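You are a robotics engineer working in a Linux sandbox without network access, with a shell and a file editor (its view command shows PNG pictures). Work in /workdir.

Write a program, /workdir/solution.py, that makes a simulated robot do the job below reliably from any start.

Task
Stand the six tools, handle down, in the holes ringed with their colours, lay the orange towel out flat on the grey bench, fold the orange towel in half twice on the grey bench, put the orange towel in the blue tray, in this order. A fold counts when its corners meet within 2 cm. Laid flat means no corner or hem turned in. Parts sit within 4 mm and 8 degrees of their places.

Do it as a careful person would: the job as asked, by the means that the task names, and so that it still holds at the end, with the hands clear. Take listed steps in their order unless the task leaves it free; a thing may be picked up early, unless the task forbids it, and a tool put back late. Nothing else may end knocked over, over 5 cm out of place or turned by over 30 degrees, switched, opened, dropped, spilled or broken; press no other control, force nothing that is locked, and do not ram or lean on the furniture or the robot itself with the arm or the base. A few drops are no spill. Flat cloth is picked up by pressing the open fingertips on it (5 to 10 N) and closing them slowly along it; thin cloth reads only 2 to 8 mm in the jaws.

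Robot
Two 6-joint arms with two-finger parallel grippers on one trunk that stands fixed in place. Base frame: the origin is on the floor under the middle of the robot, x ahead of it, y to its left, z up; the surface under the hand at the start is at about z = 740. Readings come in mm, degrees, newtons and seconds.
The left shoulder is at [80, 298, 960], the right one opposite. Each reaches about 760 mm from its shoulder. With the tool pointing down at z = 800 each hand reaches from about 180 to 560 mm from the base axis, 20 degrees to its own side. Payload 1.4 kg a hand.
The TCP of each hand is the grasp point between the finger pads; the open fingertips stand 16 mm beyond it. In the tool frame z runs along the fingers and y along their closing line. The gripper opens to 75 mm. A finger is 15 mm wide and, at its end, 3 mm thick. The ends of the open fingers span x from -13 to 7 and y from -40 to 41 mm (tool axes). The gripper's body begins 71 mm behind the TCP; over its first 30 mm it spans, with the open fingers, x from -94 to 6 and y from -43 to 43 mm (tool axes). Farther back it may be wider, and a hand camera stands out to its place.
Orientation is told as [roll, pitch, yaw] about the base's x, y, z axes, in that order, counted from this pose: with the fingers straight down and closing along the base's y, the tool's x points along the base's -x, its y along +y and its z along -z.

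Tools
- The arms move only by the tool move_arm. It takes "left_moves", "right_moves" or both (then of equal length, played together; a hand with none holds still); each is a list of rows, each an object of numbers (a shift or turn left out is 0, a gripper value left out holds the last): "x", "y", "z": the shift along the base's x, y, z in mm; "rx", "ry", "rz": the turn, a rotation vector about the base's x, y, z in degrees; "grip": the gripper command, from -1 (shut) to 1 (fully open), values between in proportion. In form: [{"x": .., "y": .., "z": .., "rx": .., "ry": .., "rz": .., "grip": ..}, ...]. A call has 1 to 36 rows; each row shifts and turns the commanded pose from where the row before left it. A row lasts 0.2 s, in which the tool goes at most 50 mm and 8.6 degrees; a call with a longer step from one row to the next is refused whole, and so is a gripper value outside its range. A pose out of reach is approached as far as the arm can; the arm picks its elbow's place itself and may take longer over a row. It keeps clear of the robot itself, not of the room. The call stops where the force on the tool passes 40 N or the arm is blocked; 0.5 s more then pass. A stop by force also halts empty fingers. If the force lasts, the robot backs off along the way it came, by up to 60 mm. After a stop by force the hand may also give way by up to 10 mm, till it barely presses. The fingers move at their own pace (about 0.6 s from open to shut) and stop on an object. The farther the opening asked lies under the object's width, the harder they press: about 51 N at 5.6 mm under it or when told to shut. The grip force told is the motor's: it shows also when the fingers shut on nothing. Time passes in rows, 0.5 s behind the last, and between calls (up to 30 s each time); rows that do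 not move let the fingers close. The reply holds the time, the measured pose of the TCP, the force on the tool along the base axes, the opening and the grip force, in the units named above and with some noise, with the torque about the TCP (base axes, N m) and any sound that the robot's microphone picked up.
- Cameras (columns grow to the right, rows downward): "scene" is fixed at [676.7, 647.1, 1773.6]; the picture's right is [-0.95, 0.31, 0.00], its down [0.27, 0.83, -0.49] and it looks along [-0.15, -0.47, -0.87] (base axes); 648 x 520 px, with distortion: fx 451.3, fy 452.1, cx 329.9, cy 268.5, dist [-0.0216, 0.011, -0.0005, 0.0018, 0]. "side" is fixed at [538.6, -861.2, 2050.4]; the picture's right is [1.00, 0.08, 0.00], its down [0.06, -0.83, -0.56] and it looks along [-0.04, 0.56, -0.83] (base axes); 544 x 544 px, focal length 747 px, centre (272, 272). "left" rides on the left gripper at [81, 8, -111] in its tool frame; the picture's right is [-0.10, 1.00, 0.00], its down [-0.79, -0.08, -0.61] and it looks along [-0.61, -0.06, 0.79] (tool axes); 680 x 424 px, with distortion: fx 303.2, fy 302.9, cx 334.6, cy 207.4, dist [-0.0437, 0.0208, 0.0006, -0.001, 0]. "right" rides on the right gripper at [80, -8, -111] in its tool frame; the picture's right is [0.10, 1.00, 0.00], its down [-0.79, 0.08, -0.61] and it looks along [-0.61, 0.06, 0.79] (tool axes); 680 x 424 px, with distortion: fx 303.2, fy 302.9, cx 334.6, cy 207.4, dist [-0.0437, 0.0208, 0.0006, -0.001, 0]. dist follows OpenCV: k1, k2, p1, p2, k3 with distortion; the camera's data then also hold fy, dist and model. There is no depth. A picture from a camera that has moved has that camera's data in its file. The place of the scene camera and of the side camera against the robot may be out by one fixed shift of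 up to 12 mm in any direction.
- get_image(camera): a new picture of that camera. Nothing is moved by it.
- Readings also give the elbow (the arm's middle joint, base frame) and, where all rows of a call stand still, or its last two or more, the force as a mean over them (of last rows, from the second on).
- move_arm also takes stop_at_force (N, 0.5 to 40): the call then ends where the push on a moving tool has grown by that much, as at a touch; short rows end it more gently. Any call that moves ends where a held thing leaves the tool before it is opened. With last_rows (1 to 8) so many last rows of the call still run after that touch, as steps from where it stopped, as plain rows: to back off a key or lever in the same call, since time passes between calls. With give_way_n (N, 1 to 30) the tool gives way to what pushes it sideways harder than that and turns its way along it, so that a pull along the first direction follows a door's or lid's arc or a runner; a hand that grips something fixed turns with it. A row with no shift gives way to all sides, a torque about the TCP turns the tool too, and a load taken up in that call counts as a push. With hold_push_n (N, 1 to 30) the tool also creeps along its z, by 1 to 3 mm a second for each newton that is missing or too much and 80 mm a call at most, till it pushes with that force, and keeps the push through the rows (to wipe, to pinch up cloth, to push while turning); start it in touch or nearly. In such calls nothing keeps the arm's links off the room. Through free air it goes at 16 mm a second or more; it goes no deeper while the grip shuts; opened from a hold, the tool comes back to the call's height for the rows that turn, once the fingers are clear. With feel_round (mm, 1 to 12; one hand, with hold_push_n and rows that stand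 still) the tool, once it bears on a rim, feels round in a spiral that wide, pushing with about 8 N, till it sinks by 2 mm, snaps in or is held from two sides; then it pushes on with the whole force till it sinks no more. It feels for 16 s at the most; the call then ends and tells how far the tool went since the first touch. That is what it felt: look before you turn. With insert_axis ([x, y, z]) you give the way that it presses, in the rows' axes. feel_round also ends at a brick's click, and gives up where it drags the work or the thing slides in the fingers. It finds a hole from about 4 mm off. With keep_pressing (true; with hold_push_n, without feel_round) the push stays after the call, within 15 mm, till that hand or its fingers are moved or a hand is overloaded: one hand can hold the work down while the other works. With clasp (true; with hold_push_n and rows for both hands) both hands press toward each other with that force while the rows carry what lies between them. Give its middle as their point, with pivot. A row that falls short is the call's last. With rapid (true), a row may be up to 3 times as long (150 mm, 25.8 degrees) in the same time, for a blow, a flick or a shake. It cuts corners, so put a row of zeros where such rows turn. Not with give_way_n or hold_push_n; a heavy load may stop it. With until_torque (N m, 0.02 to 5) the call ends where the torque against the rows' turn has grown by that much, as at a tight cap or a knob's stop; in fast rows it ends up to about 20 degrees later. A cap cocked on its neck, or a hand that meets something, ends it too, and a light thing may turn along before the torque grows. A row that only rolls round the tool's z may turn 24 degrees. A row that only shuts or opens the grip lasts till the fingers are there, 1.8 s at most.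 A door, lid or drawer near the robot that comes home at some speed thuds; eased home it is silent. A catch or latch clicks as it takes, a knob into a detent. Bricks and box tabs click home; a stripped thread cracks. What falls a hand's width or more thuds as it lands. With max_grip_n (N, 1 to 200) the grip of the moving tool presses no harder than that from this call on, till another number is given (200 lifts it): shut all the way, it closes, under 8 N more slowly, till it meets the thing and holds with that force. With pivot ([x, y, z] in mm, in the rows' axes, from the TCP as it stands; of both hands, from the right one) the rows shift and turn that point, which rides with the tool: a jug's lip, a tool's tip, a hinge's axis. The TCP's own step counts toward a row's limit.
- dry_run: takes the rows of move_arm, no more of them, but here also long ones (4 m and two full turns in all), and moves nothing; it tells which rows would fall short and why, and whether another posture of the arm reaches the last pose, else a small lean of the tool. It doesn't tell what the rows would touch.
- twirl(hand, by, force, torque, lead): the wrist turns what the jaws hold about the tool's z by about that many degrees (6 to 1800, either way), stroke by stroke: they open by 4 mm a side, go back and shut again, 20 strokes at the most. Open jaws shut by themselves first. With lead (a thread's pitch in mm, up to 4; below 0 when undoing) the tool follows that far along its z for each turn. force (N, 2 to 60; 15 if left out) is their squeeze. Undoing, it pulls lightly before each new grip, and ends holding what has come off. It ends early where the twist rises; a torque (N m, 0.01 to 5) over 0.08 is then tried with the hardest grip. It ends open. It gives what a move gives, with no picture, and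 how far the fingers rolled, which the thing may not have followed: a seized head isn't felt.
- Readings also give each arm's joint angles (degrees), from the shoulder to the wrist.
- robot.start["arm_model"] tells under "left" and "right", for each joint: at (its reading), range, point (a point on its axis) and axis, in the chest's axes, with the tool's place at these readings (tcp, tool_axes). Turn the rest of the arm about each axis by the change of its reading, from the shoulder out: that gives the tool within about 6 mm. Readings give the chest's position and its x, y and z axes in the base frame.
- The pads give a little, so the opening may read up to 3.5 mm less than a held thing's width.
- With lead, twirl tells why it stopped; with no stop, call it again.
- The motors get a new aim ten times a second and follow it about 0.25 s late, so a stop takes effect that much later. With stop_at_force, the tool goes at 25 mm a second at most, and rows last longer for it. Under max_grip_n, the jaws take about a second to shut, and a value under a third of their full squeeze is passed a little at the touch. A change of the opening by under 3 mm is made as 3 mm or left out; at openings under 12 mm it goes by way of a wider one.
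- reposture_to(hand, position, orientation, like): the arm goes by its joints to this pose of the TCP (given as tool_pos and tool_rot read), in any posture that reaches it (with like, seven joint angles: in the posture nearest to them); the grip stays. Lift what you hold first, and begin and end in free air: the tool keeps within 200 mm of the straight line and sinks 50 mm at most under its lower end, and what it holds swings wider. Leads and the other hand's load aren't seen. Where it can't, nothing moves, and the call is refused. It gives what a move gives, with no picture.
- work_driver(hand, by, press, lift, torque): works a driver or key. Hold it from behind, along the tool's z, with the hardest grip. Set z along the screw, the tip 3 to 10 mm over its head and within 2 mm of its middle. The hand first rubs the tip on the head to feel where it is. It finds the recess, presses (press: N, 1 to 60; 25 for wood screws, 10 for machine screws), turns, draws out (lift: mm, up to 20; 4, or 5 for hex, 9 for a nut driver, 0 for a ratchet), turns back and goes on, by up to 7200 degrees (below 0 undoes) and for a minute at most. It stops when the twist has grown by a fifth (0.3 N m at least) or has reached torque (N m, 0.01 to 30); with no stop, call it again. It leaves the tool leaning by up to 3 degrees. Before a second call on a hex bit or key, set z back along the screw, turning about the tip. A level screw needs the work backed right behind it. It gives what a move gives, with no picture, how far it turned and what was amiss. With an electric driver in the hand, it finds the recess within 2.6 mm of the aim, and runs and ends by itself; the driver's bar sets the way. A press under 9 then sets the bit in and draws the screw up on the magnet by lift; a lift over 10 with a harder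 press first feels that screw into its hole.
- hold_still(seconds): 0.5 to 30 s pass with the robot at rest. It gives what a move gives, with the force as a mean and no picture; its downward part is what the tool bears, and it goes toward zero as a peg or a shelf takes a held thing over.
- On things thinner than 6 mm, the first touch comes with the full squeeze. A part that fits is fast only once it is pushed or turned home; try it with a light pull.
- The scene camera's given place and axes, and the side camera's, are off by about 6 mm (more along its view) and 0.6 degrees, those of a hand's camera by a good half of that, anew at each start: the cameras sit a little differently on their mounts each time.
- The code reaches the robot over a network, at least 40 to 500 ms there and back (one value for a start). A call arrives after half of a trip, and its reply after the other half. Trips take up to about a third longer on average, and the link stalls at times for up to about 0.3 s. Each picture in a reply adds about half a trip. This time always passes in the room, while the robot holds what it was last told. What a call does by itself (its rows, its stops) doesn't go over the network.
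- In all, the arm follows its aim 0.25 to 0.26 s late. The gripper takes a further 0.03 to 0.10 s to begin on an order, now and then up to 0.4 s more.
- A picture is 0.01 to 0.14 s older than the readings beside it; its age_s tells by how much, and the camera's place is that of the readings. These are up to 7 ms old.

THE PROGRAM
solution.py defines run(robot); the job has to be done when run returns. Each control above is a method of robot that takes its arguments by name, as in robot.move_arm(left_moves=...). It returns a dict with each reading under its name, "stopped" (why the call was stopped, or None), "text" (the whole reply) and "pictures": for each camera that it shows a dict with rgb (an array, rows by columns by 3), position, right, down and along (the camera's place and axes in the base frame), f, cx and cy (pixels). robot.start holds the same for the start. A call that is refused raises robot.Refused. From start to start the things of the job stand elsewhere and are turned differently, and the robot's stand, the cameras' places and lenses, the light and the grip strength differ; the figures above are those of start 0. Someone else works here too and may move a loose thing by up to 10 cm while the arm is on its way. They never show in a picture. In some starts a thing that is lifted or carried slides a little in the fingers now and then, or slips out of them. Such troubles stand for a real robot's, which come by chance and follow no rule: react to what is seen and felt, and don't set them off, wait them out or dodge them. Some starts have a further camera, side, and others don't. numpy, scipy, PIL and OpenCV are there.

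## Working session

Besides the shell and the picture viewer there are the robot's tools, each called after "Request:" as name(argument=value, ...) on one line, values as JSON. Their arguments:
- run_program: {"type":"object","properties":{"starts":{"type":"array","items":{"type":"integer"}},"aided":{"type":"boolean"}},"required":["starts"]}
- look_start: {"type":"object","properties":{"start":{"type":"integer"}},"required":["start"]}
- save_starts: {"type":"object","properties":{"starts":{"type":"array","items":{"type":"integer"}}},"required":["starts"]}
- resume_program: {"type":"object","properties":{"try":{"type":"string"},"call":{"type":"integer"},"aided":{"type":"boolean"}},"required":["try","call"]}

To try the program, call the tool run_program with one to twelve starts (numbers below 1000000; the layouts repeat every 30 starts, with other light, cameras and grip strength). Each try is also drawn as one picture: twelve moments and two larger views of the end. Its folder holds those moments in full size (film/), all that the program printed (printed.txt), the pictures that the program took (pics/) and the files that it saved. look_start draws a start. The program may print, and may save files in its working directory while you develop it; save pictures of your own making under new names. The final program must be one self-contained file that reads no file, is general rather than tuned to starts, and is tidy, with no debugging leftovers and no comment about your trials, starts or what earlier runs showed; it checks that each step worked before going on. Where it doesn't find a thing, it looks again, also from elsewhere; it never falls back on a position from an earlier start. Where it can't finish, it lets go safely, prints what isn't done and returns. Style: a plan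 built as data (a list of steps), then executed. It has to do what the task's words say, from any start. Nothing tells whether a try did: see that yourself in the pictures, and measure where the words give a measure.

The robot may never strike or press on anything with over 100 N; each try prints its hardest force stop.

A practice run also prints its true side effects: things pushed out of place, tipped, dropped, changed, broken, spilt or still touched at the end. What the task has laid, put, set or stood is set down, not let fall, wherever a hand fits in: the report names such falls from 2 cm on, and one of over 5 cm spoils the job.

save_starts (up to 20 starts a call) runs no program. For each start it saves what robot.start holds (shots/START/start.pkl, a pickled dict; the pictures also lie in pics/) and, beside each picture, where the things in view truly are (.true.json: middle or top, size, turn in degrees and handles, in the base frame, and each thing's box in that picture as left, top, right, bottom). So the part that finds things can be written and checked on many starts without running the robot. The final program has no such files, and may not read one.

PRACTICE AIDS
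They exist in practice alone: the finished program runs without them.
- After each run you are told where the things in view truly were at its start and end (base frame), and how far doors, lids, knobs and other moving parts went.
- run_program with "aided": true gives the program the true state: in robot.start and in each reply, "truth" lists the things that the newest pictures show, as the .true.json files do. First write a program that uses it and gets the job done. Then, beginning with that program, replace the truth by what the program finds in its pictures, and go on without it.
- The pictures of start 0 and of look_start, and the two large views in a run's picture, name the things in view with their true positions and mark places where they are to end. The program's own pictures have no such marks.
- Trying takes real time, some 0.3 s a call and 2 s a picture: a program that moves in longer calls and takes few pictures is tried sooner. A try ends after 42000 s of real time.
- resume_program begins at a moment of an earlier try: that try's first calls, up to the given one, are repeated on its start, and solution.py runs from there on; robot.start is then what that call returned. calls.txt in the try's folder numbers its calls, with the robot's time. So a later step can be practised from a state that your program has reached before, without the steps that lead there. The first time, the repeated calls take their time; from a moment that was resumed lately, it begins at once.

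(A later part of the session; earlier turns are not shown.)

```bash
cd /workdir; cat dev/src/68_finding.py dev/src/70_cloth.py
```

```text
# ---------------------------------------------------------------- finding the towel and the tray

WHOLE_BENCH = (130, -640), (900, 480)
Tip = namedtuple('Tip', 'point inward flaw')
ROUNDED, SHAPELESS = 0.8, 1.0  # the flaws of a mere end of the outline, and of a place within it
BALL = np.vstack([box_corners(-np.ones(3), np.ones(3)) * 0.66, 1.15 * np.eye(3), -1.15 * np.eye(3)])


def disc(radius):
    return cv2.getStructuringElement(cv2.MORPH_ELLIPSE, (2 * int(radius) + 1,) * 2)


def grown(mask, radius):
    return cv2.dilate(mask.astype(np.uint8), disc(radius)) > 0


def largest_patch(mask):
    count, labels, stats, _ = cv2.connectedComponentsWithStats(mask.astype(np.uint8))
    return labels == 1 + stats[1:, cv2.CC_STAT_AREA].argmax() if count > 1 else mask


def over_area(view, low, high):
    """The pixels whose rays come down on this part of the bench."""
    height, width = view.free.shape
    ground = view.on_level(4.0 * np.stack(np.meshgrid(np.arange(width // 4), np.arange(height // 4)), -1) + 2, BENCH)[..., :2]
    inside = ((ground > low) & (ground < high)).all(-1)
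    return (cv2.resize(inside.astype(np.uint8), (width, height), interpolation=cv2.INTER_NEAREST) > 0) & (view.free > 0)


def patches_like(core, amount, least, alike, area):
    """The patches that reach into the area and have the least share of the core's amount of colour, against what lies around the core."""
    if core.sum() < 120:
        return np.zeros_like(core)
    full, around = np.median(amount[core]), np.percentile(amount[grown(core, 20) & ~grown(core, 4)], 35)
    mask = (amount > around + least * (full - around)) & alike
    mask = cv2.morphologyEx(cv2.morphologyEx(mask.astype(np.uint8), cv2.MORPH_OPEN, disc(1)), cv2.MORPH_CLOSE, disc(2))
    count, labels = cv2.connectedComponents(mask)
    strong = np.bincount(labels[area & (amount > 0.7 * full)], minlength=count)
    return (strong[labels] > 25 + 0.03 * np.bincount(labels.ravel())[labels]) & (mask > 0)


def mark_things(view):
    """Notes in the view which pixels show the towel and which the tray."""
    red, green, blue = cv2.GaussianBlur(view.rgb.astype(np.float32), (0, 0), 0.7).transpose(2, 0, 1)
    warmth, redness = (red - blue) / (red + green + blue + 15), (red - green) / (red - blue + 1e-3)
    area = over_area(view, (190, -420), (820, 330))
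    core = largest_patch(~grown(~(area & (warmth > 0.27) & (red > 45) & (abs(redness - 0.66) < 0.13)), 2))
    shade = np.median(redness[core]) if core.any() else 0
    view.towel = patches_like(core, warmth, 0.36, (redness > shade - 0.11) & (redness < shade + 0.32), area)
    area = over_area(view, WHOLE_BENCH[0], (900, 100))
    view.tray = patches_like(largest_patch(area & (warmth < -0.13) & (abs(redness - 0.45) < 0.25)), -warmth, 0.28, abs(redness - 0.45) < 0.5, area)


def look(scene, name):
    """A view with the towel and the tray marked in it, and all but the tray that may stand before them hidden."""
    view = scene.rig.look(name)
    middle, half = np.array(PLATFORM)
    parts = [box_corners((-60, y, 793), (middle[0] + half[0] + 6, y + 110, 868)) for y in range(-440, 440, 110)]
    for arm in scene.rig.arms.values():
        centres, radii = body_of(arm.side, arm.pose, arm.width)
        balls = [centre + (radius + 8) * BALL for centre, radius in zip([arm_base(arm.side), *centres[:9]], [50, *radii[:9]])]
        parts += [np.vstack(pair) for pair in zip(balls, balls[1:])]
        if arm.name != name:
            hand = gripper_parts(arm.width) + [box_corners((-30, -10, -190), (90, 10, -125))]
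            parts += [(arm.pose[0] + part[:, None] @ arm.pose[1].T + 7 * BALL).reshape(-1, 3) for part in hand]
    view.hide(parts)
    mark_things(view)
    view.hide([scene.stand.to_base(box_corners((STAND_X - 15, -100, 0), (STAND_X + 15, 100, STAND_TOP + TOOL_LENGTH - HOLE_DEPTH + 5)))])
    board = view.covered_by([scene.board.to_base(box_corners((-175, -115, 0), (175, 115, BOARD_TOP + 2))),
                             scene.board.to_base(box_corners((-174, -85, 0), (100, 85, 42))),
                             scene.stand.to_base(box_corners((STAND_X - 32, -109, 0), (STAND_X + 32, 109, STAND_TOP + 3)))])
    view.free[board & ~view.covered_by([scene.board.to_base(board_outline(5))])] = 0
    # the board shines orange beside the towel, so only a wide patch on it counts
    wide = cv2.morphologyEx(view.towel.astype(np.uint8), cv2.MORPH_OPEN, disc(min(22 * view.focal[0] / length(view.pose[0] - scene.board.pose[0]), 30)))
    view.towel &= ~board | (wide > 0)
    return view


def overview(scene, arms):
    """Views from the fixed cameras, and from these hands raised at their own sides."""
    middle = at_height(scene.workplace + [190, 0], BENCH)
    goals = {}
    for arm in arms:
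        R = hand_axes(-62 * arm.side, 8)
        goals[arm] = middle - 500 * R @ unit([-0.46, 0, 0.89]) - R @ arm.mount()[0], R
    travel(scene, goals, dict.fromkeys(arms, FULL_OPENING), rest=4)
    return [look(scene, name) for name in [arm.name for arm in arms] + list(scene.rig.fixed)]


def rim_of(view, mask, other):
    """Pixel places on the mask's outline where nothing else stands before it."""
    contours = cv2.findContours(mask.astype(np.uint8), cv2.RETR_EXTERNAL, cv2.CHAIN_APPROX_NONE)[0]
    uv = np.vstack([np.zeros((0, 2), int)] + [contour[::2, 0] for contour in contours])
    clear = cv2.erode(((view.free > 0) & ~other).astype(np.uint8), disc(3), borderValue=0)
    return uv[clear[uv[:, 1], uv[:, 0]] > 0] + 0.5


def rectangle(middle, yaw, half):
    """Corners, counter-clockwise from the one that is near and left at yaw 0."""
    return middle[:2] + np.array([[-1, 1], [-1, -1], [1, -1], [1, 1]]) * half @ rz(yaw)[:2, :2].T


def frame_yaw(corners):
    """The heading of a rectangle's sides, within a quarter turn of the base's x."""
    return wrap(heading(corners[2] + corners[3] - corners[0] - corners[1]), 180)


def sizes_of(corners):
    """The lengths of the near, right, far and left side."""
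    return length(np.roll(corners, -1, 0) - corners)


def outside_sides(corners, points):
    """How far each point lies outside each side of a convex outline."""
    sides = unit(np.roll(corners, -1, 0) - corners)
    normals = sides[:, ::-1] * [1, -1]
    return points[..., :2] @ normals.T - (corners * normals).sum(1)


def fit_slab(rims, corners, heights, firmness):
    """Fits the four corners of a slab that lies on the bench to its rims, given as pairs of a view and pixel places.

    heights gives its height at each side, and firmness how well it keeps its shape.
    Also tells what length of each side was seen, and how much of the rims near it agrees."""
    grounds = [np.vstack([view.on_level(uv, BENCH + z)[:, :2] for view, uv in rims if len(uv)] + [np.zeros((0, 2))]) for z in (1, 31)]
    first = corners - corners.mean(0)

    def misses(corners):
        low, high = (outside_sides(corners, ground) for ground in grounds)
        return np.minimum(low, low + (high - low) * (np.array(heights) - 1) / 30)

    def misfit(x, near, scale, guess):
        corners = x[3:].reshape(4, 2) + x[:2] + first @ rz(x[2])[:2, :2].T
        miss = misses(corners)[near].max(1) / scale
        return np.concatenate([np.sign(miss) * np.sqrt(np.log1p(miss ** 2)), (x[:3] - guess) / [25, 25, 8], x[3:] * firmness])

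    x = np.concatenate([corners.mean(0), np.zeros(9)])
    guess = x[:3].copy()
    for scale in (10, 4, 2):
        near = abs(misses(corners).max(1)) < 4 * scale
        x = least_squares(misfit, x, args=(near, scale, guess), max_nfev=20).x
        corners = x[3:].reshape(4, 2) + x[:2] + first @ rz(x[2])[:2, :2].T
    miss = misses(corners)
    agree = abs(miss.max(1)) < 6
    seen = [8.0 * len(np.unique(grounds[0][agree & (miss.argmax(1) == k)] @ unit(corners[(k + 1) % 4] - corners[k]) // 8)) for k in range(4)]
    return corners, np.array(seen), agree.sum() / max((abs(miss.max(1)) < 45).sum(), 1)


def creases_in(view):
    """The pixels of the towel at which its shading changes sharply: at ridges, and at hems that lie on it."""
    inner = cv2.erode((view.towel & (view.free > 0)).astype(np.uint8), disc(3), borderValue=0).astype(np.float32)
    level = np.log(view.rgb.astype(np.float32).sum(2) + 10)
    fine, coarse = (cv2.GaussianBlur(level * inner, (0, 0), s) / (cv2.GaussianBlur(inner, (0, 0), s) + 1e-6) for s in (1.5, 4.5))
    return abs(fine - coarse) * inner > 0.06


class Footprint:
    """Where on a level the views show a thing, and where they show that there is none of it.

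    Unknown things may stand before the fixed cameras, so these count only where no hand sees the bench."""

    def __init__(self, views, masks, z):
        self.plan = plan = Plan(*WHOLE_BENCH, 2.0)
        shown, self.bare, self.creased, settled = np.zeros((4, *plan.shape), bool)
        for view, mask in sorted(zip(views, masks), key=lambda pair: pair[0].name not in SIDES):
            here = plan.lay(view, mask.astype(np.float32), z) > 0.5
            clear = plan.lay(view, view.free * ~grown(view.towel & ~mask, 2), z) > 0.99
            shown |= here
            if view.name in SIDES:
                self.creased |= plan.lay(view, creases_in(view).astype(np.float32), z) > 0.5
                self.bare |= clear & ~here
                settled |= clear
            else:
                self.bare |= clear & ~here & ~settled
        covered = shown & ~self.bare
        self.covered = covered & largest_patch(grown(cv2.erode(covered.astype(np.uint8), disc(3)), 11))
        self.cells = plan.xy[self.covered]
        self.area = len(self.cells) * plan.cell ** 2

    def creased_within(self, corners, margin):
        """The creased area that lies more than the margin inside an outline."""
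        return (outside_sides(corners, self.plan.xy[self.creased]).max(1) < -margin).sum() * self.plan.cell ** 2

    def lack_at(self, corners):
        """How far each corner lies out on the bare bench."""
        return cdist(corners, self.plan.xy[~self.bare]).min(1)

    def end_toward(self, outward, near=None):
        """The middle of the outline's end in a heading, as a tip; near restricts it to the surroundings of a point."""
        cells = self.cells if near is None else self.cells[length(self.cells - near[:2]) < 130]
        if len(cells) < 100:
            raise Failure('the towel is not in view')
        out = cells @ along(outward)[:2]
        middle = cells[out > out.max() - 14].mean(0)
        point = cells[(length(cells - middle) - 0.9 * out).argmin()]
        return Tip(at_height(point, BENCH), heading(cells[length(cells - point) < 40].mean(0) - point), ROUNDED)

    def tip_near(self, point, within):
        return min((tip for tip in self.tips() if length(tip.point - point) < within), key=lambda tip: length(tip.point - point), default=None)

    def box(self):
        """The least rectangle about the thing, or None."""
        if len(self.cells) < 1000:
            return None
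        middle, size, yaw = cv2.minAreaRect(self.cells.astype(np.float32))
        return rectangle(np.array(middle), wrap(yaw, 90), np.array(size if abs(wrap(yaw, 180)) < 45 else size[::-1]) / 2)

    def tips(self):
        """The outline's tips, each as its place, the heading into the cloth, and how unlike a free square corner it is."""
        plan, rim = self.plan, self.covered & grown(self.bare, 1)
        filled = self.covered + 0.5 * (~self.covered & ~self.bare)
        near, far = (cv2.filter2D(filled, -1, disc(r / plan.cell) / disc(r / plan.cell).sum()) for r in (20, 46))
        share = np.where(rim, near + far, 9) / 2
        found = []
        while share.min() < 0.41 and len(found) < 8:
            cell = np.unravel_index(share.argmin(), share.shape)
            away = plan.xy - plan.xy[cell]
            distance = length(away)
            share[distance < 36] = 9
            tip = self.covered & (distance < 44)
            flaw = abs(near[cell] - 0.27) + abs(far[cell] - 0.26) + 0.4 * self.creased[tip].mean()
            if tip.sum() > 0.09 * (distance < 44).sum():
                found.append(Tip(at_height(plan.xy[cell], BENCH), heading(away[tip].mean(0)), flaw))
        return found


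def towel_footprint(views, z=BENCH + 4):
    return Footprint(views, [view.towel for view in views], z)


def fit_towel(views, corners, heights, firmness=0.1):
    return fit_slab([(view, rim_of(view, view.towel, view.tray)) for view in views if view.name in SIDES], corners, heights, firmness)


def fit_tray(scene, views):
    """Takes the tray's place from the views if they show it; tells whether they do."""
    rims = [(view, rim_of(view, view.tray, view.towel)) for view in views]
    guesses = [(scene.tray.pose[0], scene.tray.yaw)] if scene.tray else []
    box = Footprint(views, [view.tray for view in views], BENCH + TRAY_TOP / 2).box()
    if box is not None:
        guesses += [(box.mean(0), heading(box[3] - box[0]) + quarter) for quarter in (0, 90)]
    for middle, yaw in guesses:
        corners, seen, share = fit_slab(rims, rectangle(middle, yaw, TRAY_HALF), [TRAY_TOP] * 4, 0.6)
        LOG('   tray', ''.join(view.name[0] for view in views), corners.mean(0), heading(corners[3] - corners[0]), seen, share)
        if share > 0.65 and seen[::2].sum() > 70 and seen[1::2].sum() > 70:
            scene.tray = Tray(level_pose(corners.mean(0), frame_yaw(corners)))
            return True
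    return False


# ---------------------------------------------------------------- handling cloth

TOWEL_LENGTH, TOWEL_WIDTH, LAYER = 400.0, 300.0, 6.0
# A tip is pinched along its middle line, with the outer finger on the bench beside it.
TIP_OPENING, TIP_DEPTH = 60.0, 47.0


def pinch(rig, grips, opening, force=4.0):
    """Presses the open fingertips on the cloth, closes them slowly along it, and checks that they hold some.

    grips gives each arm's pose in touch with the bench, and how far the hand is to shift while it closes."""
    poses = {arm: pose for arm, (pose, _) in grips.items()}
    rig.move({arm: [raised(pose, 24)] for arm, pose in poses.items()}, speed=110, openings=dict.fromkeys(grips, opening), rest=2)
    rig.settle({arm: raised(pose, 24) for arm, pose in poses.items()}, 1.6, 16 * UP, (1, 1, 0.3), tries=3)
    rig.move({arm: [raised(pose, 3)] for arm, pose in poses.items()}, speed=45, rest=1)
    LOG('  low', *[x for arm, pose in poses.items() for x in (tips_of(arm.pose) - tips_of(pose), arm.force)])
    for _ in range(3):
        widths = np.append(np.linspace(min(max(arm.width for arm in grips), opening), 13, 9), 0)
        aims = {}
        for arm, ((p, R), shift) in grips.items():
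            track = [arm.joints_for((p + UP + shift * (1 - w / opening), R)) for w in np.append(widths[0], widths)]
            aims[arm] = [a + arm.lean_for(q, -(force + 0.3 * (k % 2)) * UP) for k, (a, q) in enumerate(zip(arm.aims(track), track))]
        if rig.play(aims, dict.fromkeys(grips, [None, None, *widths[1:]]), rest=3):
            break
    LOG('  shut', *[x for arm, (pose, shift) in grips.items() for x in (tips_of(arm.pose) - tips_of(pose) - shift, arm.force, arm.width)], CORNERS())
    check_holding(grips)


def holds_cloth(arm):
    return 1.0 < arm.width < 40


def check_holding(arms):
    for arm in arms:
        if not holds_cloth(arm):
            raise Failure('the towel is not in the %s hand' % arm.name)


def carry_cloth(scene, ways, speed=130.0, rest=1):
    done = carry(scene, ways, speed, rest)
    check_holding(ways)
    if not done:
        raise Failure('the arms were stopped: %s' % scene.rig.stopped)


def draw(scene, ways, speed=130.0, rest=1):
    """Takes held tips through points, each given against the workplace with the heading in which the cloth runs from the hand."""
    origin = at_height(scene.workplace, BENCH)
    carry_cloth(scene, {arm: [(origin + point, rz(inward) @ scene.holds[arm]) for point, inward in way] for arm, way in ways.items()}, speed, rest)


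def let_go(scene, ways, opening):
    """Opens the hands while they take their first step, and moves them on; ways lists each hand's shifts from where it is."""
    rig = scene.rig
    poses = {arm: arm.pose for arm in ways}
    rig.move({arm: [(poses[arm][0] + way[0], poses[arm][1])] for arm, way in ways.items()}, speed=60, openings=dict.fromkeys(ways, opening), rest=3)
    carry(scene, {arm: [(tips_of(poses[arm]) + shift, poses[arm][1]) for shift in way[1:]] for arm, way in ways.items()}, speed=90, rest=0)


def tip_pose(scene, arm, tip):
    """The cost and pose for pinching a tip, best with the hand's front toward its own side of the cloth."""
    point = tip.point + (TIP_DEPTH - TIP_OPENING / 2) * along(tip.inward) + floor_under(scene, tip.point) * UP
    options = [(abs(wrap(swerve, 180)) + 30 * (swerve > 90) + 0.4 * abs(lean), tips_at(point, hand_axes(tip.inward + 90 * arm.side + swerve, lean)))
               for swerve in (*range(-50, 51, 10), *range(130, 231, 10)) for lean in (0, 8, 16, 22, 28, 33, 38, 43, -8, -16)]
    return cheapest(scene, arm, options, TIP_OPENING, scene.rig.other(arm).pose, (0, 70))


def floor_under(scene, point):
    """The height above the bench of what lies under a point."""
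    on_board = (abs(scene.board.to_local(point)[:2]) < BOARD_HALF).all()
    return BOARD_TOP if on_board else TRAY_FLOOR * (abs(scene.tray.to_local(point)[:2]) < TRAY_HALF).all()


def take_tip(scene, arm, tip):
    """Looks at a tip from close by, pinches it and lifts it a little; tells whether it was a clean corner."""
    def pose_for(tip):
        cost, pose = tip_pose(scene, arm, tip)
        if cost > 160:
            raise Failure('the %s hand cannot get at the towel' % arm.name)
        return pose

    for _ in range(3):
        travel(scene, {arm: raised(pose_for(tip), 70)}, {arm: TIP_OPENING}, rest=4)
        if tip.flaw == SHAPELESS:
            break
        view = look(scene, arm.name)
        DUMP('tip', [view])
        footprint, sought = towel_footprint([view]), tip
        tip = footprint.tip_near(sought.point, 35) or footprint.end_toward(sought.inward + 180, sought.point)
        LOG('  tip', arm.name, *sought, 'seen', *tip, CORNERS())
        if length(tip.point - sought.point) < 40:
            break
    pose = pose_for(tip)
    if length(turn_of(pose[1] @ arm.pose[1].T)) > 25:
        travel(scene, {arm: raised(pose, 70)}, rest=0)
    pinch(scene.rig, {arm: (pose, 8 * along(tip.inward))}, TIP_OPENING)
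    scene.holds[arm] = hand_axes(90 * arm.side + wrap(yaw_of(pose[1]) - tip.inward + 90, 180))
    carry_cloth(scene, {arm: [(tips_of(pose) + 45 * UP + 20 * along(tip.inward), pose[1])]}, rest=0)
    return tip.flaw < 0.3 and arm.width < 5.6


def put_down(scene, arms):
    """Lowers what these hands hold onto the free bench, and lets go."""
    ways, arms = {}, [arm for arm in arms if holds_cloth(arm)]
    for arm in arms:
        tips, both = tips_of(arm.pose), holds_cloth(scene.rig.other(arm))
        place = at_height(scene.workplace + [np.clip(tips[0] - scene.workplace[0], 40 if both else 150, 260), 135 * arm.side * both], BENCH + 30)
        ways[arm] = [(at_height(place, max(tips[2], BENCH + 90)), arm.pose[1]), (place, hand_axes(yaw_of(arm.pose[1])))]
    if arms:
        carry(scene, ways, speed=110)
        let_go(scene, dict.fromkeys(arms, [8 * UP, 110 * UP]), 45)
```

```bash
cd /workdir; cat dev/src/72_tray.py dev/src/74_flatten.py
```

```text
# ---------------------------------------------------------------- making room between the board and the tray

WALL_OPENING = 40.0


def find_tray(scene, views):
    """Finds the tray in the views or, failing that, from several places of the right hand."""
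    for xy in ((450, -320), (330, -300), (560, -330), (450, -150), (450, -480), None):
        if fit_tray(scene, views):
            return
        views = [look(scene, 'right')] if xy and look_at(scene.rig, scene.rig.right, at_height(xy, BENCH), 430) else []
    raise Failure('the tray is not in view')


def wall_grip(scene, goal, towel):
    """The hand's pose, in the tray's frame, that takes a wall clear of the towel and can take it to the goal."""
    tray, arm, options = scene.tray, scene.rig.right, []
    for normal, (out, half) in zip((0, 90, 180, 270), (TRAY_HALF, TRAY_HALF[::-1]) * 2):
        for s in np.arange(-120, 121, 20):
            point = (out - TRAY_WALL / 2) * along(normal) + s * along(normal + 90)
            near_towel = (length(towel.cells - tray.to_base(point)[:2]) < 45).any()
            options += [(0.15 * abs(s) + 0.6 * abs(lean) + 15 * (normal % 180 == 0) + 100 * near_towel, tips_at(point + 13 * UP, hand_axes(normal + yaw, lean)))
                        for yaw in (-90, 90) for lean in (0, 10, 20, 30, -10) if abs(s) < half - 25]
    for _, grip in sorted(options, key=lambda option: option[0]):
        poses = [raised(chain(frame, grip), lift) for frame in (tray.pose, goal) for lift in (0, 70)]
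        if all(arm.slack(pose) > SLACK_WANTED for pose in poses) and all(scene.room(arm, pose, WALL_OPENING, but=tray) > 12 for pose in poses):
            return grip
    raise Failure('the hand cannot get at the tray')


def shift_tray(scene, goal, towel):
    """Slides the tray by its wall to the goal."""
    rig, arm, before = scene.rig, scene.rig.right, scene.tray.pose
    grip = wall_grip(scene, goal, towel)
    travel(scene, {arm: raised(scene.tray.placed(grip), 70)}, {arm: WALL_OPENING}, rest=4)
    view = look(scene, 'right')
    DUMP('wall', [view])
    if not fit_tray(scene, [view]) or length(scene.tray.pose[0] - before[0]) > 20:
        raise Failure('the tray has moved')
    tray = scene.tray
    rig.move({arm: [raised(tray.placed(grip), 30)]}, speed=90, rest=2)
    rig.settle({arm: raised(tray.placed(grip), 30)}, 2.5, tries=2)
    rig.move({arm: [tray.placed(grip)]}, speed=50, rest=2)
    rig.grip([arm], [26, 13, 0], rest=2)
    LOG('  wall', arm.width, grip[0], goal[0], arm.force)
    if 0.8 < arm.width < 9:
        held = chain(undo(arm.pose), tray.pose)
        rig.move({arm: [raised(chain(goal, undo(held)), 2)]}, speed=60, rest=3)
        moved = chain(arm.pose, held)
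        scene.tray = Tray(level_pose(moved[0], heading(moved[1][:, 0])))
        scene.tray_moved += np.append(moved[0][:2] - tray.pose[0][:2], wrap(scene.tray.yaw - tray.yaw))
    let_go(scene, {arm: [2 * UP, 70 * UP]}, 30)


def plan_workplace(scene):
    """Chooses where the towel is to lie; returns where the tray has to go for that, or None."""
    board, tray = scene.board.to_base(board_outline()), scene.tray
    left, right = min(board[:, 1].min(), scene.stand.to_base(box_corners((STAND_X - 27, -110, 0), (STAND_X + 27, 110, 0)))[:, 1].min()), tray.corners[:, 1].max()
    half = TOWEL_WIDTH / 2
    y = min(left - half - 28, max(right + half + 62, 0))
    scene.workplace = np.array([np.clip(min(board[:, 0].min(), tray.corners[:, 0].min()) + 8, 245, 262), y])
    LOG('workplace', scene.workplace, left, right)
    if right > y - half - 45:
        return level_pose((tray.pose[0][0], min(y - half - 62 - TRAY_HALF[1], tray.pose[0][1])), 0)
    return None


def make_room(scene):
    """Sees to it that the towel has room to lie flat; returns fresh views of the bench."""
    rig = scene.rig
    for _ in range(4):
        views = overview(scene, [rig.left, rig.right])
        DUMP('over', views)
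        find_tray(scene, views[1:3])
        goal = plan_workplace(scene)
        if goal is None:
            return views
        try:
            shift_tray(scene, goal, towel_footprint(views))
        except Failure as failure:
            LOG('TROUBLE', failure)
    raise Failure('the tray leaves no room for the towel')


def return_tray(scene):
    """Puts the tray back if it had to make much room."""
    rig = scene.rig
    for _ in range(4):
        if length(scene.tray_moved[:2]) < 20 and abs(scene.tray_moved[2]) < 10:
            return
        views = overview(scene, [rig.right])
        find_tray(scene, views[:2])
        try:
            shift_tray(scene, level_pose(scene.tray.pose[0][:2] - scene.tray_moved[:2], scene.tray.yaw - scene.tray_moved[2]), towel_footprint(views, BENCH + 15))
        except Failure as failure:
            LOG('TROUBLE', failure)
    raise Failure('the tray is not back in its place')


# ---------------------------------------------------------------- laying the towel flat
# Hung by one corner, the towel shows the opposite one; held by both and trailed, it shows the other two.
# Held by a hem and trailed, it lays the opposite hem out clean. Places are given against the workplace.

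EDGE_INSET = TIP_DEPTH / np.sqrt(2)
# Throws: how far out and how high the hands are, row by row. They swing the hanging towel out and drop it, so that its end cannot tuck under.
THROW_END = (168, 490), (202, 497), (278, 500), (320, 500), (318, 495), (280, 460), (247, 396), (220, 325), (197, 290)
THROW_FLAPS = (330, 290), (283, 275), (243, 252), (208, 220), (173, 187), (138, 155), (100, 120)
THROW_NEAR = {2: ((298, 422), (290, 431), (216, 427), (138, 434), (135, 435), (188, 371), (209, 297), (216, 236), (222, 213)),
              3: ((290, 420), (230, 424), (160, 432), (140, 428), (145, 415), (170, 375), (190, 305), (215, 235), (240, 200))}
THROW_FAR = {3: ((180, 420), (235, 426), (320, 432), (375, 430), (375, 420), (345, 385), (310, 315), (275, 245), (230, 195), (195, 170)),
             4: ((180, 420), (235, 426), (320, 432), (380, 428), (360, 405), (305, 350), (250, 280), (205, 215), (180, 170)),
             6: ((176, 417), (224, 429), (306, 429), (385, 435), (383, 425), (327, 364), (308, 288), (256, 230), (215, 195))}
HEM_SPAN = 250.0  # between hands that hold a short hem taut by its corners


def pick_up(scene, footprint):
    """Takes the towel by its best tip or, failing that, by its middle; returns the hand that has it."""
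    rig, middle = scene.rig, at_height(footprint.cells.mean(0), BENCH)
    for tips in ([footprint.end_toward(a) for a in range(0, 360, 45)] + footprint.tips(), [Tip(middle, a, SHAPELESS) for a in range(0, 360, 90)]):
        options = [(tip_pose(scene, arm, tip)[0] + 400 * tip.flaw - 0.6 * length(tip.point - middle) + 60 * (arm is rig.left), arm, tip)
                   for tip in tips for arm in (rig.right, rig.left)]
        _, arm, tip = min(options, key=lambda option: option[0])
        try:
            take_tip(scene, arm, tip)
            return arm
        except Failure as failure:
            LOG('TROUBLE', failure, CORNERS())
            put_down(scene, [arm])
            travel(scene, {arm: rest_pose(arm)})
    raise Failure('neither hand gets hold of the towel')


def throw(scene, ways, rows):
    """Plays a throw; ways turns its rows into the hands' ways."""
    draw(scene, ways(rows[:1]), speed=110, rest=6)
    LOG('  hang', *[arm.width for arm in scene.rig.arms.values()], CORNERS())
    t = _STATE['t']
    draw(scene, ways(rows[1:]), speed=None)
    LOG('  thrown', _STATE['t'] - t, len(rows), *[tips_of(arm.pose) - at_height(scene.workplace, BENCH) for arm in ways(rows)], CORNERS())


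def side_by_side(scene, y, gap, inward, rows):
    """Both hands' ways through these distances and heights; the cloth runs from the right hand in the inward heading, and mirrored from the left."""
    return {arm: [((x, y + arm.side * gap / 2, height), -inward * arm.side) for x, height in rows] for arm in scene.rig.arms.values()}


def stretch(scene):
    """Lifts the towel with both hands and draws them apart until it is taut; returns how far apart they are then."""
    def span():
        return length(tips_of(scene.rig.left.pose) - tips_of(scene.rig.right.pose))

    draw(scene, side_by_side(scene, -25, np.clip(span(), 215, 380), 90, [(200, 200), (270, 300)]), rest=0)
    for gap in (285, 380, 470):
        if gap > span() + 30:
            draw(scene, side_by_side(scene, -25, gap, 90, [(270, 300)]), speed=70, rest=2)
            LOG('  stretch', gap, span(), *[x for arm in scene.rig.arms.values() for x in (arm.width, arm.force)], CORNERS())
            if span() < gap - 18:
                break
    return span()


def trail(scene, arm):
    """Lets the towel hang from one hand and trails it on the bench; returns its end."""
    other, inward = scene.rig.other(arm), -40 * arm.side

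    def ways(rows):
        return {arm: [(np.array([25, 170 * arm.side, height]) + out * along(inward), inward) for out, height in rows]}

    travel(scene, {other: rest_pose(other)}, rest=0)
    draw(scene, ways([(230, 250), (THROW_END[0][0], 440)]), speed=150, rest=0)
    throw(scene, ways, THROW_END)
    draw(scene, ways([(0, 190)]))
    views = overview(scene, [other])
    DUMP('trail', views)
    end = towel_footprint(views).end_toward(inward)
    LOG('  trail', tips_of(arm.pose), *end, length((end.point - tips_of(arm.pose))[:2]), CORNERS())
    return end


def take_diagonal(scene, footprint):
    """Takes the towel by a tip, and then by its end, hand over hand, until they hold opposite corners; returns how far apart these are."""
    arm = pick_up(scene, footprint)
    for _ in range(4):
        other = scene.rig.other(arm)
        take_tip(scene, other, trail(scene, arm))
        span = stretch(scene)
        if span > 385:
            return span
        let_go(scene, {arm: [np.array([0, -10 * arm.side, 0]), np.array([0, 50 * arm.side, 50])]}, 50)
        arm = other
    raise Failure('the towel does not hang out')


def trade_corner(scene, span):
    """Trails the towel by its diagonal; the hand that is farther from the free corner then takes that one, which puts a short hem between the hands."""
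    rig, middle = scene.rig, at_height((scene.workplace[0] + 240, 0), BENCH)
    throw(scene, partial(side_by_side, scene, -25, span - 8, 90), THROW_FLAPS)
    draw(scene, side_by_side(scene, -scene.workplace[1], span - 15, 90, [(25, 75)]), speed=110, rest=3)
    views = [look(scene, name) for name in [*SIDES, *rig.fixed]]
    DUMP('tips', views)
    footprint = towel_footprint(views)
    tips = [tip for tip in footprint.tips() if length(tip.point - middle) < 170] + [footprint.end_toward(0, middle)]
    tip = min(tips, key=lambda tip: 400 * tip.flaw - tip.point[0])
    arm = max(rig.arms.values(), key=lambda arm: length(tips_of(arm.pose) - tip.point))
    LOG('  flaps', arm.name, [(t.point[:2].astype(int).tolist(), round(float(t.flaw), 2)) for t in tips], CORNERS())
    put_down(scene, [arm])
    take_tip(scene, arm, tip)


def near_hem(scene, footprint):
    """The left and the right tip of a short hem that lies toward the robot and in reach, or None."""
    rig, found = scene.rig, []
    tips = [tip for tip in footprint.tips() if tip.flaw < 0.4] + [footprint.end_toward(a) for a in (135, -135)]
    for left in tips:
        for right in tips:
            span, run = length(left.point - right.point), heading(right.point - left.point)
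            angles = wrap(np.array([left.inward - run, run + 180 - right.inward]))
            if 235 < span < 325 and abs(wrap(run + 90)) < 40 and abs(angles - 45).max() < 40:
                cost = max(tip_pose(scene, rig.left, left)[0], tip_pose(scene, rig.right, right)[0])
                LOG('  hem', left.point, right.point, span, angles, left.flaw, right.flaw, cost, footprint.area)
                found += [(left.flaw + right.flaw - span / 500, left, right)] * bool(cost < 150)
    return min(found, key=lambda hem: hem[0])[1:] if found and footprint.area > 0.55 * TOWEL_LENGTH * TOWEL_WIDTH else None


def lay_near(scene, inward):
    """Throws the towel toward the robot by the held hem, so that the other hem lies clean and near."""
    ways = partial(side_by_side, scene, -25, HEM_SPAN, inward)
    for k in VAR['rng'].permutation([2, 3]):
        draw(scene, ways([(230, 200), (THROW_NEAR[k][0][0], 380)]), rest=0)
        throw(scene, ways, THROW_NEAR[k])
        draw(scene, ways([(335, 190), (335, 35)]))
        DUMP('away%d' % k, [look(scene, 'scene')])
        LOG('  AWAY', k, scene.workplace, CORNERS())
    let_go(scene, dict.fromkeys(scene.rig.arms.values(), [8 * UP, 110 * UP]), 50)


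def lay_far(scene):
    """Throws the towel out by the held hem, and draws it flat toward the robot."""
    ways = partial(side_by_side, scene, -4, HEM_SPAN, 20)
    for n, k in enumerate([*VAR['rng'].permutation([3, 4, 6]), *VAR['rng'].permutation([3, 4, 6])]):
        draw(scene, ways([(171, 200), (THROW_FAR[k][0][0], 380)]), rest=0)
        throw(scene, ways, THROW_FAR[k])
        draw(scene, side_by_side(scene, -4, HEM_SPAN, 45, [(EDGE_INSET + 55, 45), (EDGE_INSET, 10)]), speed=90, rest=2)
        DUMP('toward%d' % k, [look(scene, 'scene')])
        LOG('  TOWARD', k, scene.workplace, CORNERS(), TRUTH('orange towel') and TRUTH('orange towel').get('top_z'))
        if n >= 2 - 2 * VAR.get('thrown', 0) and np.sort(TOWEL()[:, 0])[2] - scene.workplace[0] > 402:
            break
    VAR['thrown'] = 1
    let_go(scene, {arm: [np.array([-3, 3 * arm.side, 6]), np.array([-12, 12 * arm.side, 70])] for arm in scene.rig.arms.values()}, 40)


def lies_flat(scene, views):
    """Whether the towel lies flat, and on the workplace."""
    return lies_as(FLAT, scene, views) and length(scene.towel[:2].mean(0) - scene.workplace) < 45 and abs(frame_yaw(scene.towel)) < 10


def lay_flat(scene):
    """Spreads the towel out on the workplace, whatever state it is in.

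    A near hem is thrown out; if that does not do, the towel is turned end for end, and at last taken up anew."""
    arms, hems = list(scene.rig.arms.values()), 0
    for _ in range(16):
        views = make_room(scene)
        if lies_flat(scene, views):
            return
        LOG('UNFLAT', REPORT())
        if _STATE['t'] > VAR.get('until', 1e9): break
        footprint = towel_footprint(views)
        hem = near_hem(scene, footprint) if hems < 7 else None
        hems = hems + 1 if hem else 0
        try:
            if not hem:
                trade_corner(scene, take_diagonal(scene, footprint))
                lay_near(scene, 160)
            elif all([take_tip(scene, arm, tip) for arm, tip in zip(arms, hem)]) and hems % 4:
                lay_far(scene)
            else:
                lay_near(scene, 20)
        except Failure as failure:
            print('Taking the towel up again: %s.' % failure)
            LOG('TROUBLE', failure, CORNERS())
            put_down(scene, arms)
    raise Failure('it does not come to lie flat')
```

```bash
cd /workdir; cat dev/src/76_fold.py dev/src/90_plan.py dev/t6.py dev/devlib.py
```

```text
# ---------------------------------------------------------------- folding the towel
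# A state of the towel: its height at the near, right, far and left side, and the bounds of its length (along x) and width.

State = namedtuple('State', 'heights least most margin')
FLAT = State((LAYER,) * 4, (398, 285), (430, 312), 0)
HALVED = State((12, 16, 12, 12), (285, 190), (325, 218), 65)
QUARTERED = State((22, 26, 22, 22), (132, 185), (168, 222), 60)

HEM_OPENING, HEM_DEPTH = 54.0, 42.0
# A fold: the state before it, how far apart the hands take the hem and how hard they press, the length that is laid over,
# how far before the other hem the fingers stop, and by how much the upper layer is shifted toward the right hand.
Fold = namedtuple('Fold', 'state gap force radius short shift')
FIRST_FOLD = Fold(FLAT, 256.0, 4.0, 168.0, 38.0, 8.0)  # the second fold's thickness uses the shift up
SECOND_FOLD = Fold(HALVED, 162.0, 8.0, 117.0, 33.0, 0.0)
THROW_ACROSS = {0: ((40, 392), (-45, 350), (-175, 200)),
                7: ((45, 387), (-10, 380), (-62, 355), (-108, 326), (-158, 287), (-186, 256), (-192, 238)),
                8: ((45, 395), (-10, 392), (-70, 368), (-110, 325), (-150, 285), (-180, 255), (-195, 240))}


def lies_as(state, scene, views):
    """Whether the towel lies as a full, smooth rectangle of this state's size; notes its corners."""
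    footprint = towel_footprint(views, BENCH + np.mean(state.heights) / 2)
    box = footprint.box()
    if box is None:
        return False
    scene.towel, seen, share = fit_towel(views, box, state.heights, 0.08)
    sizes = sizes_of(scene.towel).reshape(2, 2)[:, ::-1]
    lack, creased = footprint.lack_at(scene.towel), footprint.creased_within(scene.towel, state.margin)
    LOG('  slab', scene.towel.astype(int).tolist(), sizes.ravel().round(), share, 'lack', lack, 'creased', creased, CORNERS())
    return (sizes > state.least).all() and (sizes < state.most).all() and share > 0.75 and lack.max() < 8 + max(state.heights) and creased < 400


def point_on(corners, side, share):
    """The point on the bench that lies this share along a side."""
    return at_height(corners[side] + share * (corners[(side + 1) % 4] - corners[side]), BENCH)


def grips_by_sight(scene, arms, state, grip_for, opening):
    """Takes hands over their grips on the towel; returns the grips as each hand's own picture places them."""
    travel(scene, {arm: raised(grip_for(arm, scene.towel), 85) for arm in arms}, dict.fromkeys(arms, opening), rest=4)
    grips = {}
    for arm in arms:
        view = look(scene, arm.name)
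        DUMP('hover', [view])
        corners, seen, share = fit_towel([view], scene.towel, state.heights, 0.15)
        grips[arm] = grip_for(arm, corners)
        LOG('  sight', arm.name, (corners - scene.towel).round().tolist(), seen, share, arm.slack(grips[arm]), scene.room(arm, grips[arm], opening))
        if share < 0.55 or seen.sum() < 150 or length(corners - scene.towel).max() > 28:
            raise Failure('the towel has moved')
        if arm.slack(grips[arm]) < 0 or scene.room(arm, grips[arm], opening) < 3:
            raise Failure('the %s hand cannot get at the towel' % arm.name)
    return grips


def beside_middle(corners, side, offset):
    """The point on a side that lies this far from its middle, counter-clockwise."""
    return point_on(corners, side, 0.5 + offset / sizes_of(corners)[side])


def take_hem(scene, fold, axes):
    """Pinches the towel's near hem with both hands; returns the middle between them and the heading across the hem."""
    def grip_for(arm, corners):
        ahead = heading(corners[1] - corners[0]) + 90
        return tips_at(beside_middle(corners, 0, -arm.side * fold.gap / 2) + (HEM_DEPTH - HEM_OPENING / 2) * along(ahead), axes(arm, ahead, -3))

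    grips = grips_by_sight(scene, scene.rig.arms.values(), fold.state, grip_for, HEM_OPENING)
    ahead = heading(scene.towel[1] - scene.towel[0]) + 90
    shift = VAR.get('hemshift', 0) * (fold is SECOND_FOLD) * along(ahead)
    pinch(scene.rig, {arm: (pose, shift) for arm, pose in grips.items()}, HEM_OPENING, fold.force)
    return np.mean([tips_of(pose) for pose in grips.values()], 0) + shift, ahead


def carry_hem(scene, fold, axes, way, speed=120.0, rest=4):
    """Takes the middle of the held hem through points, each with the heading across the hem."""
    carry_cloth(scene, {arm: [(middle + arm.side * (fold.gap / 2 + 3) * along(ahead + 90), axes(arm, ahead)) for middle, ahead in way]
                        for arm in scene.rig.arms.values()}, speed, rest)


def sight_hem(scene, fold, arm, middle, ahead):
    """The last strip of what lies on the bench ahead of the hands, as this hand sees it; None if its hem does not lie clean."""
    view = look(scene, arm.name)
    DUMP('apex', [view])
    footprint, width = towel_footprint([view]), sizes_of(scene.towel)[2]
    forth, across = ((footprint.cells - middle[:2]) @ rz(ahead)[:2, :2]).T
    if (abs(across) < width / 2).sum() < 500:
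        return None
    strip = rectangle(middle + (np.percentile(forth[abs(across) < width / 2], 99) - 30) * along(ahead), ahead, (30, width / 2))
    corners, seen, share = fit_towel([view], strip, fold.state.heights, 0.12)
    lack, creased = footprint.lack_at(corners[2:]), footprint.creased_within(corners, 0.5 * fold.state.margin)
    LOG('  apex', arm.name, arm.width, corners[2:].round().tolist(), (corners - strip)[2:].round().tolist(), seen, share, 'lack', lack, 'creased', creased, CORNERS())
    return corners if seen[2] > 60 and lack.max() < 14 + max(fold.state.heights) else None


def lay_over(scene, fold, axes, middle, ahead, roll):
    """With half of the towel hanging from the hands, lays the held hem onto the other one; tells whether that one lay clean."""
    strips = {arm: sight_hem(scene, fold, arm, middle, ahead) for arm in scene.rig.arms.values()}
    if any(strip is None for strip in strips.values()):
        return False
    ahead = np.mean([ahead + wrap(heading(strip[3] - strip[2]) - 90 - ahead) for strip in strips.values()])
    forth, r = along(ahead), fold.radius
    ends = {arm: beside_middle(strip, 2, arm.side * fold.gap / 2 - fold.shift) - (fold.short - 0.6 * arm.side * fold.shift) * forth for arm, strip in strips.items()}
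    way = (0.84 * r, 1.02 * r, 0), (0.4 * r, 0.55 * r, roll), (0, 10 + fold.state.heights[0], roll)
    carry_cloth(scene, {arm: [(end - s * forth + z * UP, axes(arm, ahead, tilt)) for s, z, tilt in way] for arm, end in ends.items()}, speed=90, rest=3)
    LOG('  down', *[x for arm in ends for x in (tips_of(arm.pose) - ends[arm], arm.width)], CORNERS())
    let_go(scene, dict.fromkeys(ends, [12 * forth + 10 * UP, 35 * forth + 18 * UP, 45 * forth + 80 * UP]), 50)
    return True


def fold_once(scene):
    """Lifts the towel by its near hem, turns it a quarter, lays half of it down from left to right and the rest over that."""
    def axes(arm, ahead, roll=0.0):
        swerve, leans = (0, (5, -5)) if arm is scene.rig.left else (max(8 + y / 4, 0), (-9, 5))
        return turn(roll * along(ahead + 90)) @ hand_axes(ahead - 90 + swerve, np.interp(ahead, (0, 90), leans))

    fold, (x, y) = FIRST_FOLD, scene.workplace
    start, ahead = take_hem(scene, fold, axes)
    over, hem = np.array([x + 160, y, BENCH]), np.array([x + 160, np.clip(10, y + 62, y + 100), BENCH])
    carry_hem(scene, fold, axes, [(start + [10, 0, 70], ahead), (over + [-30, 0, 300], 0), (over + 405 * UP, 0), (over + 405 * UP, 90)], speed=140, rest=0)
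    for n, k in enumerate([*VAR['rng'].permutation([0, 7, 8]), 7, 8, 7, 8]):
        way = [(hem + [0, s, z], 90) for s, z in THROW_ACROSS[k]]
        carry_hem(scene, fold, axes, [(hem + [0, 0, 405], 90), way[0]], rest=8)
        LOG('  hang', CORNERS())
        carry_hem(scene, fold, axes, way[1:], speed=None if k else 110, rest=0)
        apex = hem + [0, -198, fold.radius]
        LOG('  landed', hem, CORNERS())
        carry_hem(scene, fold, axes, [(hem + [0, -210, 250], 90)], speed=90)
        strip = sight_hem(scene, fold, scene.rig.left, apex, 90)
        out = [None] if strip is None else (strip[[3, 2], 1] - hem[1] + 210).round().tolist()
        true = TOWEL()[TOWEL()[:, 2].argsort()[:2]]; true = true[true[:, 0].argsort()]
        LOG('  SIDE', k, out, (true[:, 1] - hem[1] + 210).round(), (true[:, 2] - 740).round(), (true[:, 0] - hem[0]).round())
        if n < 2 or None in out or min(true[:, 1] - hem[1] + 210 - out) < -14:
            continue
        carry_hem(scene, fold, axes, [(apex, 90)], speed=110)
        if lay_over(scene, fold, axes, apex, 90, 0):
            return
    raise Failure('the far hem does not lie clean')


def fold_again(scene):
    """Takes the near end of the halved towel and lays it over onto the far one."""
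    def axes(arm, ahead, roll=0.0):
        return turn(roll * along(ahead + 90)) @ hand_axes(ahead - 90 * arm.side, 21)

    fold = SECOND_FOLD
    start, ahead = take_hem(scene, fold, axes)
    apex = start + np.clip(scene.workplace[0] + 10 - start[0], -70, 10) * along(ahead) + 122 * UP
    carry_hem(scene, fold, axes, [(start + 60 * UP, ahead), (apex, ahead)], speed=110)
    if not lay_over(scene, fold, axes, apex, ahead, 15):
        raise Failure('the far hem does not lie clean')


# ---------------------------------------------------------------- putting the towel in the tray

PACKET_OPENING, PACKET_DEPTH = 60.0, 45.0


def put_in_tray(scene):
    """Takes the folded towel by its closed right side and lays it into the tray from the left."""
    rig, arm = scene.rig, scene.rig.right

    def grip_for(arm, corners):
        ahead = heading(corners[2] - corners[1])
        return tips_at(point_on(corners, 1, 0.5) + (PACKET_DEPTH - PACKET_OPENING / 2) * along(ahead + 90) + 2 * UP, hand_axes(ahead, 10, 6))

    find_tray(scene, [look(scene, name) for name in ['right', *rig.fixed]])
    grips = grips_by_sight(scene, [arm], QUARTERED, grip_for, PACKET_OPENING)
    pinch(rig, {arm: (grips[arm], np.zeros(3))}, PACKET_OPENING, 8.0)
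    tips, R = tips_of(arm.pose), hand_axes(yaw_of(arm.pose[1]), 10)
    high = VAR.get('high', 105)
    carry_cloth(scene, {arm: [(tips + [0, 20, 60], R), (tips + [0, 35 + (high - 105) * 0.5, high], R)]}, speed=100, rest=3)
    views = [look(scene, name) for name in ['right', *rig.fixed]]
    DUMP('lifted', views)
    fit_tray(scene, views)
    LOG('  lifted', arm.width, CORNERS())
    x = np.clip(scene.tray.to_local(tips)[0], -40, 40)
    way = ((190, 105), (50, 105), (5, 90), (-64, 42), (-86, 16)) if high < 150 else ((190, high), (125, high), (85, 150), (-40, 40), (-66, 16))
    carry_cloth(scene, {arm: [(scene.tray.to_base([x, y, z]), hand_axes(scene.tray.yaw, 10)) for y, z in way]}, speed=100, rest=2)
    LOG('  in', arm.width, scene.tray.to_local(tips_of(arm.pose)), CORNERS())
    let_go(scene, {arm: [10 * UP, 100 * UP]}, 50)


def lies_in_tray(scene, views):
    """Whether the towel lies within the tray's walls, as seen from above."""
    find_tray(scene, views[1:3])
    look_at(scene.rig, scene.rig.right, scene.tray.pose[0], 400)
    views = [look(scene, 'right')]
    DUMP('intray', views)
    fit_tray(scene, views)
    cells = towel_footprint(views, BENCH + TRAY_TOP).cells
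    beyond = outside_sides(scene.tray.corners, cells).max(1)
    LOG('  in tray', len(cells) * 4, len(cells) and np.percentile(beyond, 99.5), scene.tray.pose[0], scene.tray.yaw, CORNERS())
    return 22000 < len(cells) * 4 < 42000 and np.percentile(beyond, 99.5) < 4


# ---------------------------------------------------------------- the plan
# A step's check, if it has one, tells from fresh views of the bench whether its result holds.

Step = namedtuple('Step', 'name action check tries')


def build_plan(scene):
    """The tools from the middle of the board outward, then the towel."""
    colours = sorted(COLOURS, key=lambda colour: abs(NOTCH_X[scene.board.notches[colour]] + 12))
    return [Step('stand the %s tool in its hole' % colour, partial(stand_tool, colour=colour), None, 1) for colour in colours] + [
        Step('lay the towel flat', lay_flat, lies_flat, 6),
        Step('fold the towel in half', fold_once, partial(lies_as, HALVED), 6),
        Step('fold the towel in half again', fold_again, partial(lies_as, QUARTERED), 5),
        Step('put the towel in the tray', put_in_tray, lies_in_tray, 4),
        Step('put the tray back', return_tray, None, 1)]


def execute(scene, plan):
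    """Works through the plan, going back as far as a failed step has undone earlier ones; returns the steps left undone."""
    arms, used, k = list(scene.rig.arms.values()), dict.fromkeys(plan, 0), 0
    while k < len(plan) and used[plan[k]] < plan[k].tries:
        step = plan[k]
        used[step] += 1
        LOG('STEP', step.name)
        try:
            step.action(scene)
            worked = True
        except Failure as failure:
            print('Could not %s: %s.' % (step.name, failure))
            LOG('TROUBLE', failure, CORNERS())
            worked = False
        if not step.check:
            k += worked
            continue
        put_down(scene, arms)
        views = overview(scene, arms)
        DUMP('after', views)
        if worked and step.check(scene, views):
            LOG('DONE', step.name, REPORT())
            CHECKPOINT(step.name, scene)
            k += 1
        else:
            LOG('NOT DONE', step.name, REPORT())
            if _STATE['t'] > VAR.get('until', 1e9): return plan[k:]
            while plan[k - 1].check and not (used[step] % 3 and plan[k - 1].check(scene, views)):
                k -= 1
    return plan[k:]
def run(robot):
    robot = Spy(robot)
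    scene = Scene(robot); rig = scene.rig
    survey(scene)
    scene.stand.filled = set(COLOURS); scene.board.lying = {}
    withdraw(rig)
    CHECKPOINT('surveyed', scene)
    r = np.random.default_rng(int(abs(robot.start['left_tool_pos'][0] * 10 + robot.start['right_tool_pos'][1] * 1000)))
    VAR.update(until=560, rng=r, hemshift=18)
    LOG(VAR)
    left = execute(scene, [Step('', lambda s: 0, None, 1)] + build_plan(scene)[6:])
    LOG('LEFT', [s.name for s in left])


# ======== development helpers (not part of the final program)
import copy, os, pickle, time, traceback
np.set_printoptions(precision=1, suppress=True, linewidth=220)
_STATE = dict(t=0.0, calls=0, truth={}, n=0)
def LOG(*a):
    with open('log.txt', 'a') as f:
        print('%6.1f #%d' % (_STATE['t'], _STATE['calls']), *[round(float(x), 2) if isinstance(x, (float, np.floating)) else x for x in a], file=f)
def SAVE(name, image):
    _STATE['n'] += 1
    cv2.imwrite('d%03d_%s.png' % (_STATE['n'], name), np.ascontiguousarray(image[..., ::-1]) if image.ndim == 3 else image)
def DUMP(name, thing):
    _STATE['n'] += 1
    pickle.dump(thing, open('d%03d_%s.pkl' % (_STATE['n'], name), 'wb'))
def TRUTH(name):
    return _STATE['truth'].get(name)
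def ALIAS():
    import sys, types
    m = types.ModuleType('<run_path>'); m.__dict__.update(globals()); sys.modules['<run_path>'] = m
def _slim(self):
    d = dict(self.__dict__); d.pop('lab', None); d['free'] = d['free'].astype(np.uint8); return d
def _fat(self, d):
    self.__dict__.update(d); self.free = self.free.astype(np.float32); self.lab = cv2.cvtColor(self.rgb.astype(np.float32) / 255, cv2.COLOR_RGB2Lab)
View.__getstate__, View.__setstate__ = _slim, _fat
class Spy:
    def __init__(self, robot):
        ALIAS()
        self._r = robot; self.start = robot.start; self.Refused = robot.Refused
        self._see(robot.start)
    def _see(self, r):
        _STATE['t'] = r.get('t', _STATE['t'])
        for o in r.get('truth', []):
            if 'top' in o: _STATE.setdefault('places', {})[o['name']] = o
            if 'centre' in o: _STATE['truth'][o['name']] = o
        odd = {k: v for k, v in r.items() if not any(s in k for s in ('tool_', 'ft_force', 'torque', 'gripper_', 'joint angles', 'elbow', 'chest', 'truth', 'pictures', 'text', 'arm_model', 'joints allow', 'mean force', 'taken', 'stops so far', 'stopped in')) and k != 't' and v}
        if odd: LOG('  REPLY', odd)
    def __getattr__(self, name):
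        def call(**k):
            r = getattr(self._r, name)(**k)
            _STATE['calls'] += 1
            self._see(r)
            return r
        return call
def CHECKPOINT(tag, scene, *things):
    robot, scene.rig.robot = scene.rig.robot, None
    pickle.dump((scene, things), open('cp_%d.pkl' % _STATE['calls'], 'wb'))
    scene.rig.robot = robot
    LOG('checkpoint', tag)
def RESTORE(robot, path):
    scene, things = pickle.load(open(path, 'rb'))
    scene.rig.robot = robot
    if getattr(scene, 'tray', None) is None:
        scene.tray = None
    _STATE['calls'] = int(path.split('_')[-1][:-4])
    return (scene, *things)
def TOWEL():
    o = TRUTH('orange towel')
    return np.array(o['own_corners'])
def SNAP(rig, tag, names=None):
    views = [rig.look(n) for n in (names or rig.fixed)]
    DUMP(tag, views)
    o = TRUTH('orange towel') or {}
    LOG('SNAP', _STATE['n'], tag, np.array(o.get('own_corners', [])).astype(int).tolist(), o.get('lies_open'), o.get('top_z'), {k: v for k, v in o.items() if k not in ('name', 'centre', 'corners', 'own_corners', 'lies_open', 'top_z', 'box')})
    return views
def TRUE_TRAY(scene):
    o = TRUTH('blue tray') or _STATE['places']['blue tray']
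    scene.tray = Tray(level_pose(o.get('centre', o.get('top')), wrap(o['yaw'] + 90, 180)))
def P(*a): return np.array(a, float)
def two(rig, a, b, Ra, Rb):
    return {rig.left: (np.array(a, float), Ra), rig.right: (np.array(b, float), Rb)}
def go(rig, *steps, **k):
    LOG('   slack', [[round(a.slack(p)) for a, p in poses.items()] for poses in steps])
    rig.move({a: [poses[a] for poses in steps] for a in steps[0]}, **k)
def VARIANT(base, variants):
    "the variant for this try, by the number of its folder"
    import glob
    n = max(int(os.path.basename(d)[:3]) for d in glob.glob('/workdir/runs/[0-9]*'))
    LOG('VARIANT', n, os.getcwd(), variants[(n - base) % len(variants)])
    return variants[(n - base) % len(variants)]
def CORNERS():
    o = TRUTH('orange towel') or {}
    return '| %s %s' % (str(np.array(o.get('own_corners', [])).astype(int).tolist()).replace(' ', ''), o.get('lies_open'))
VAR = {}
def REPORT():
    o = TRUTH('orange towel'); t = TRUTH('blue tray')
    if not o: return ''
    c = np.array(o['own_corners']); d = cdist(c[:, :2], c[:, :2]); order = c[:, 2].argsort()
    return 'open %s top %s pairs %s by height %s tray %s' % (o.get('lies_open'), o.get('top_z'), d[np.triu_indices(4, 1)].round(), (c[order] - c[order[0]] * [1, 1, 0]).astype(int).tolist(), t and (t['centre'], t['yaw']))
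```

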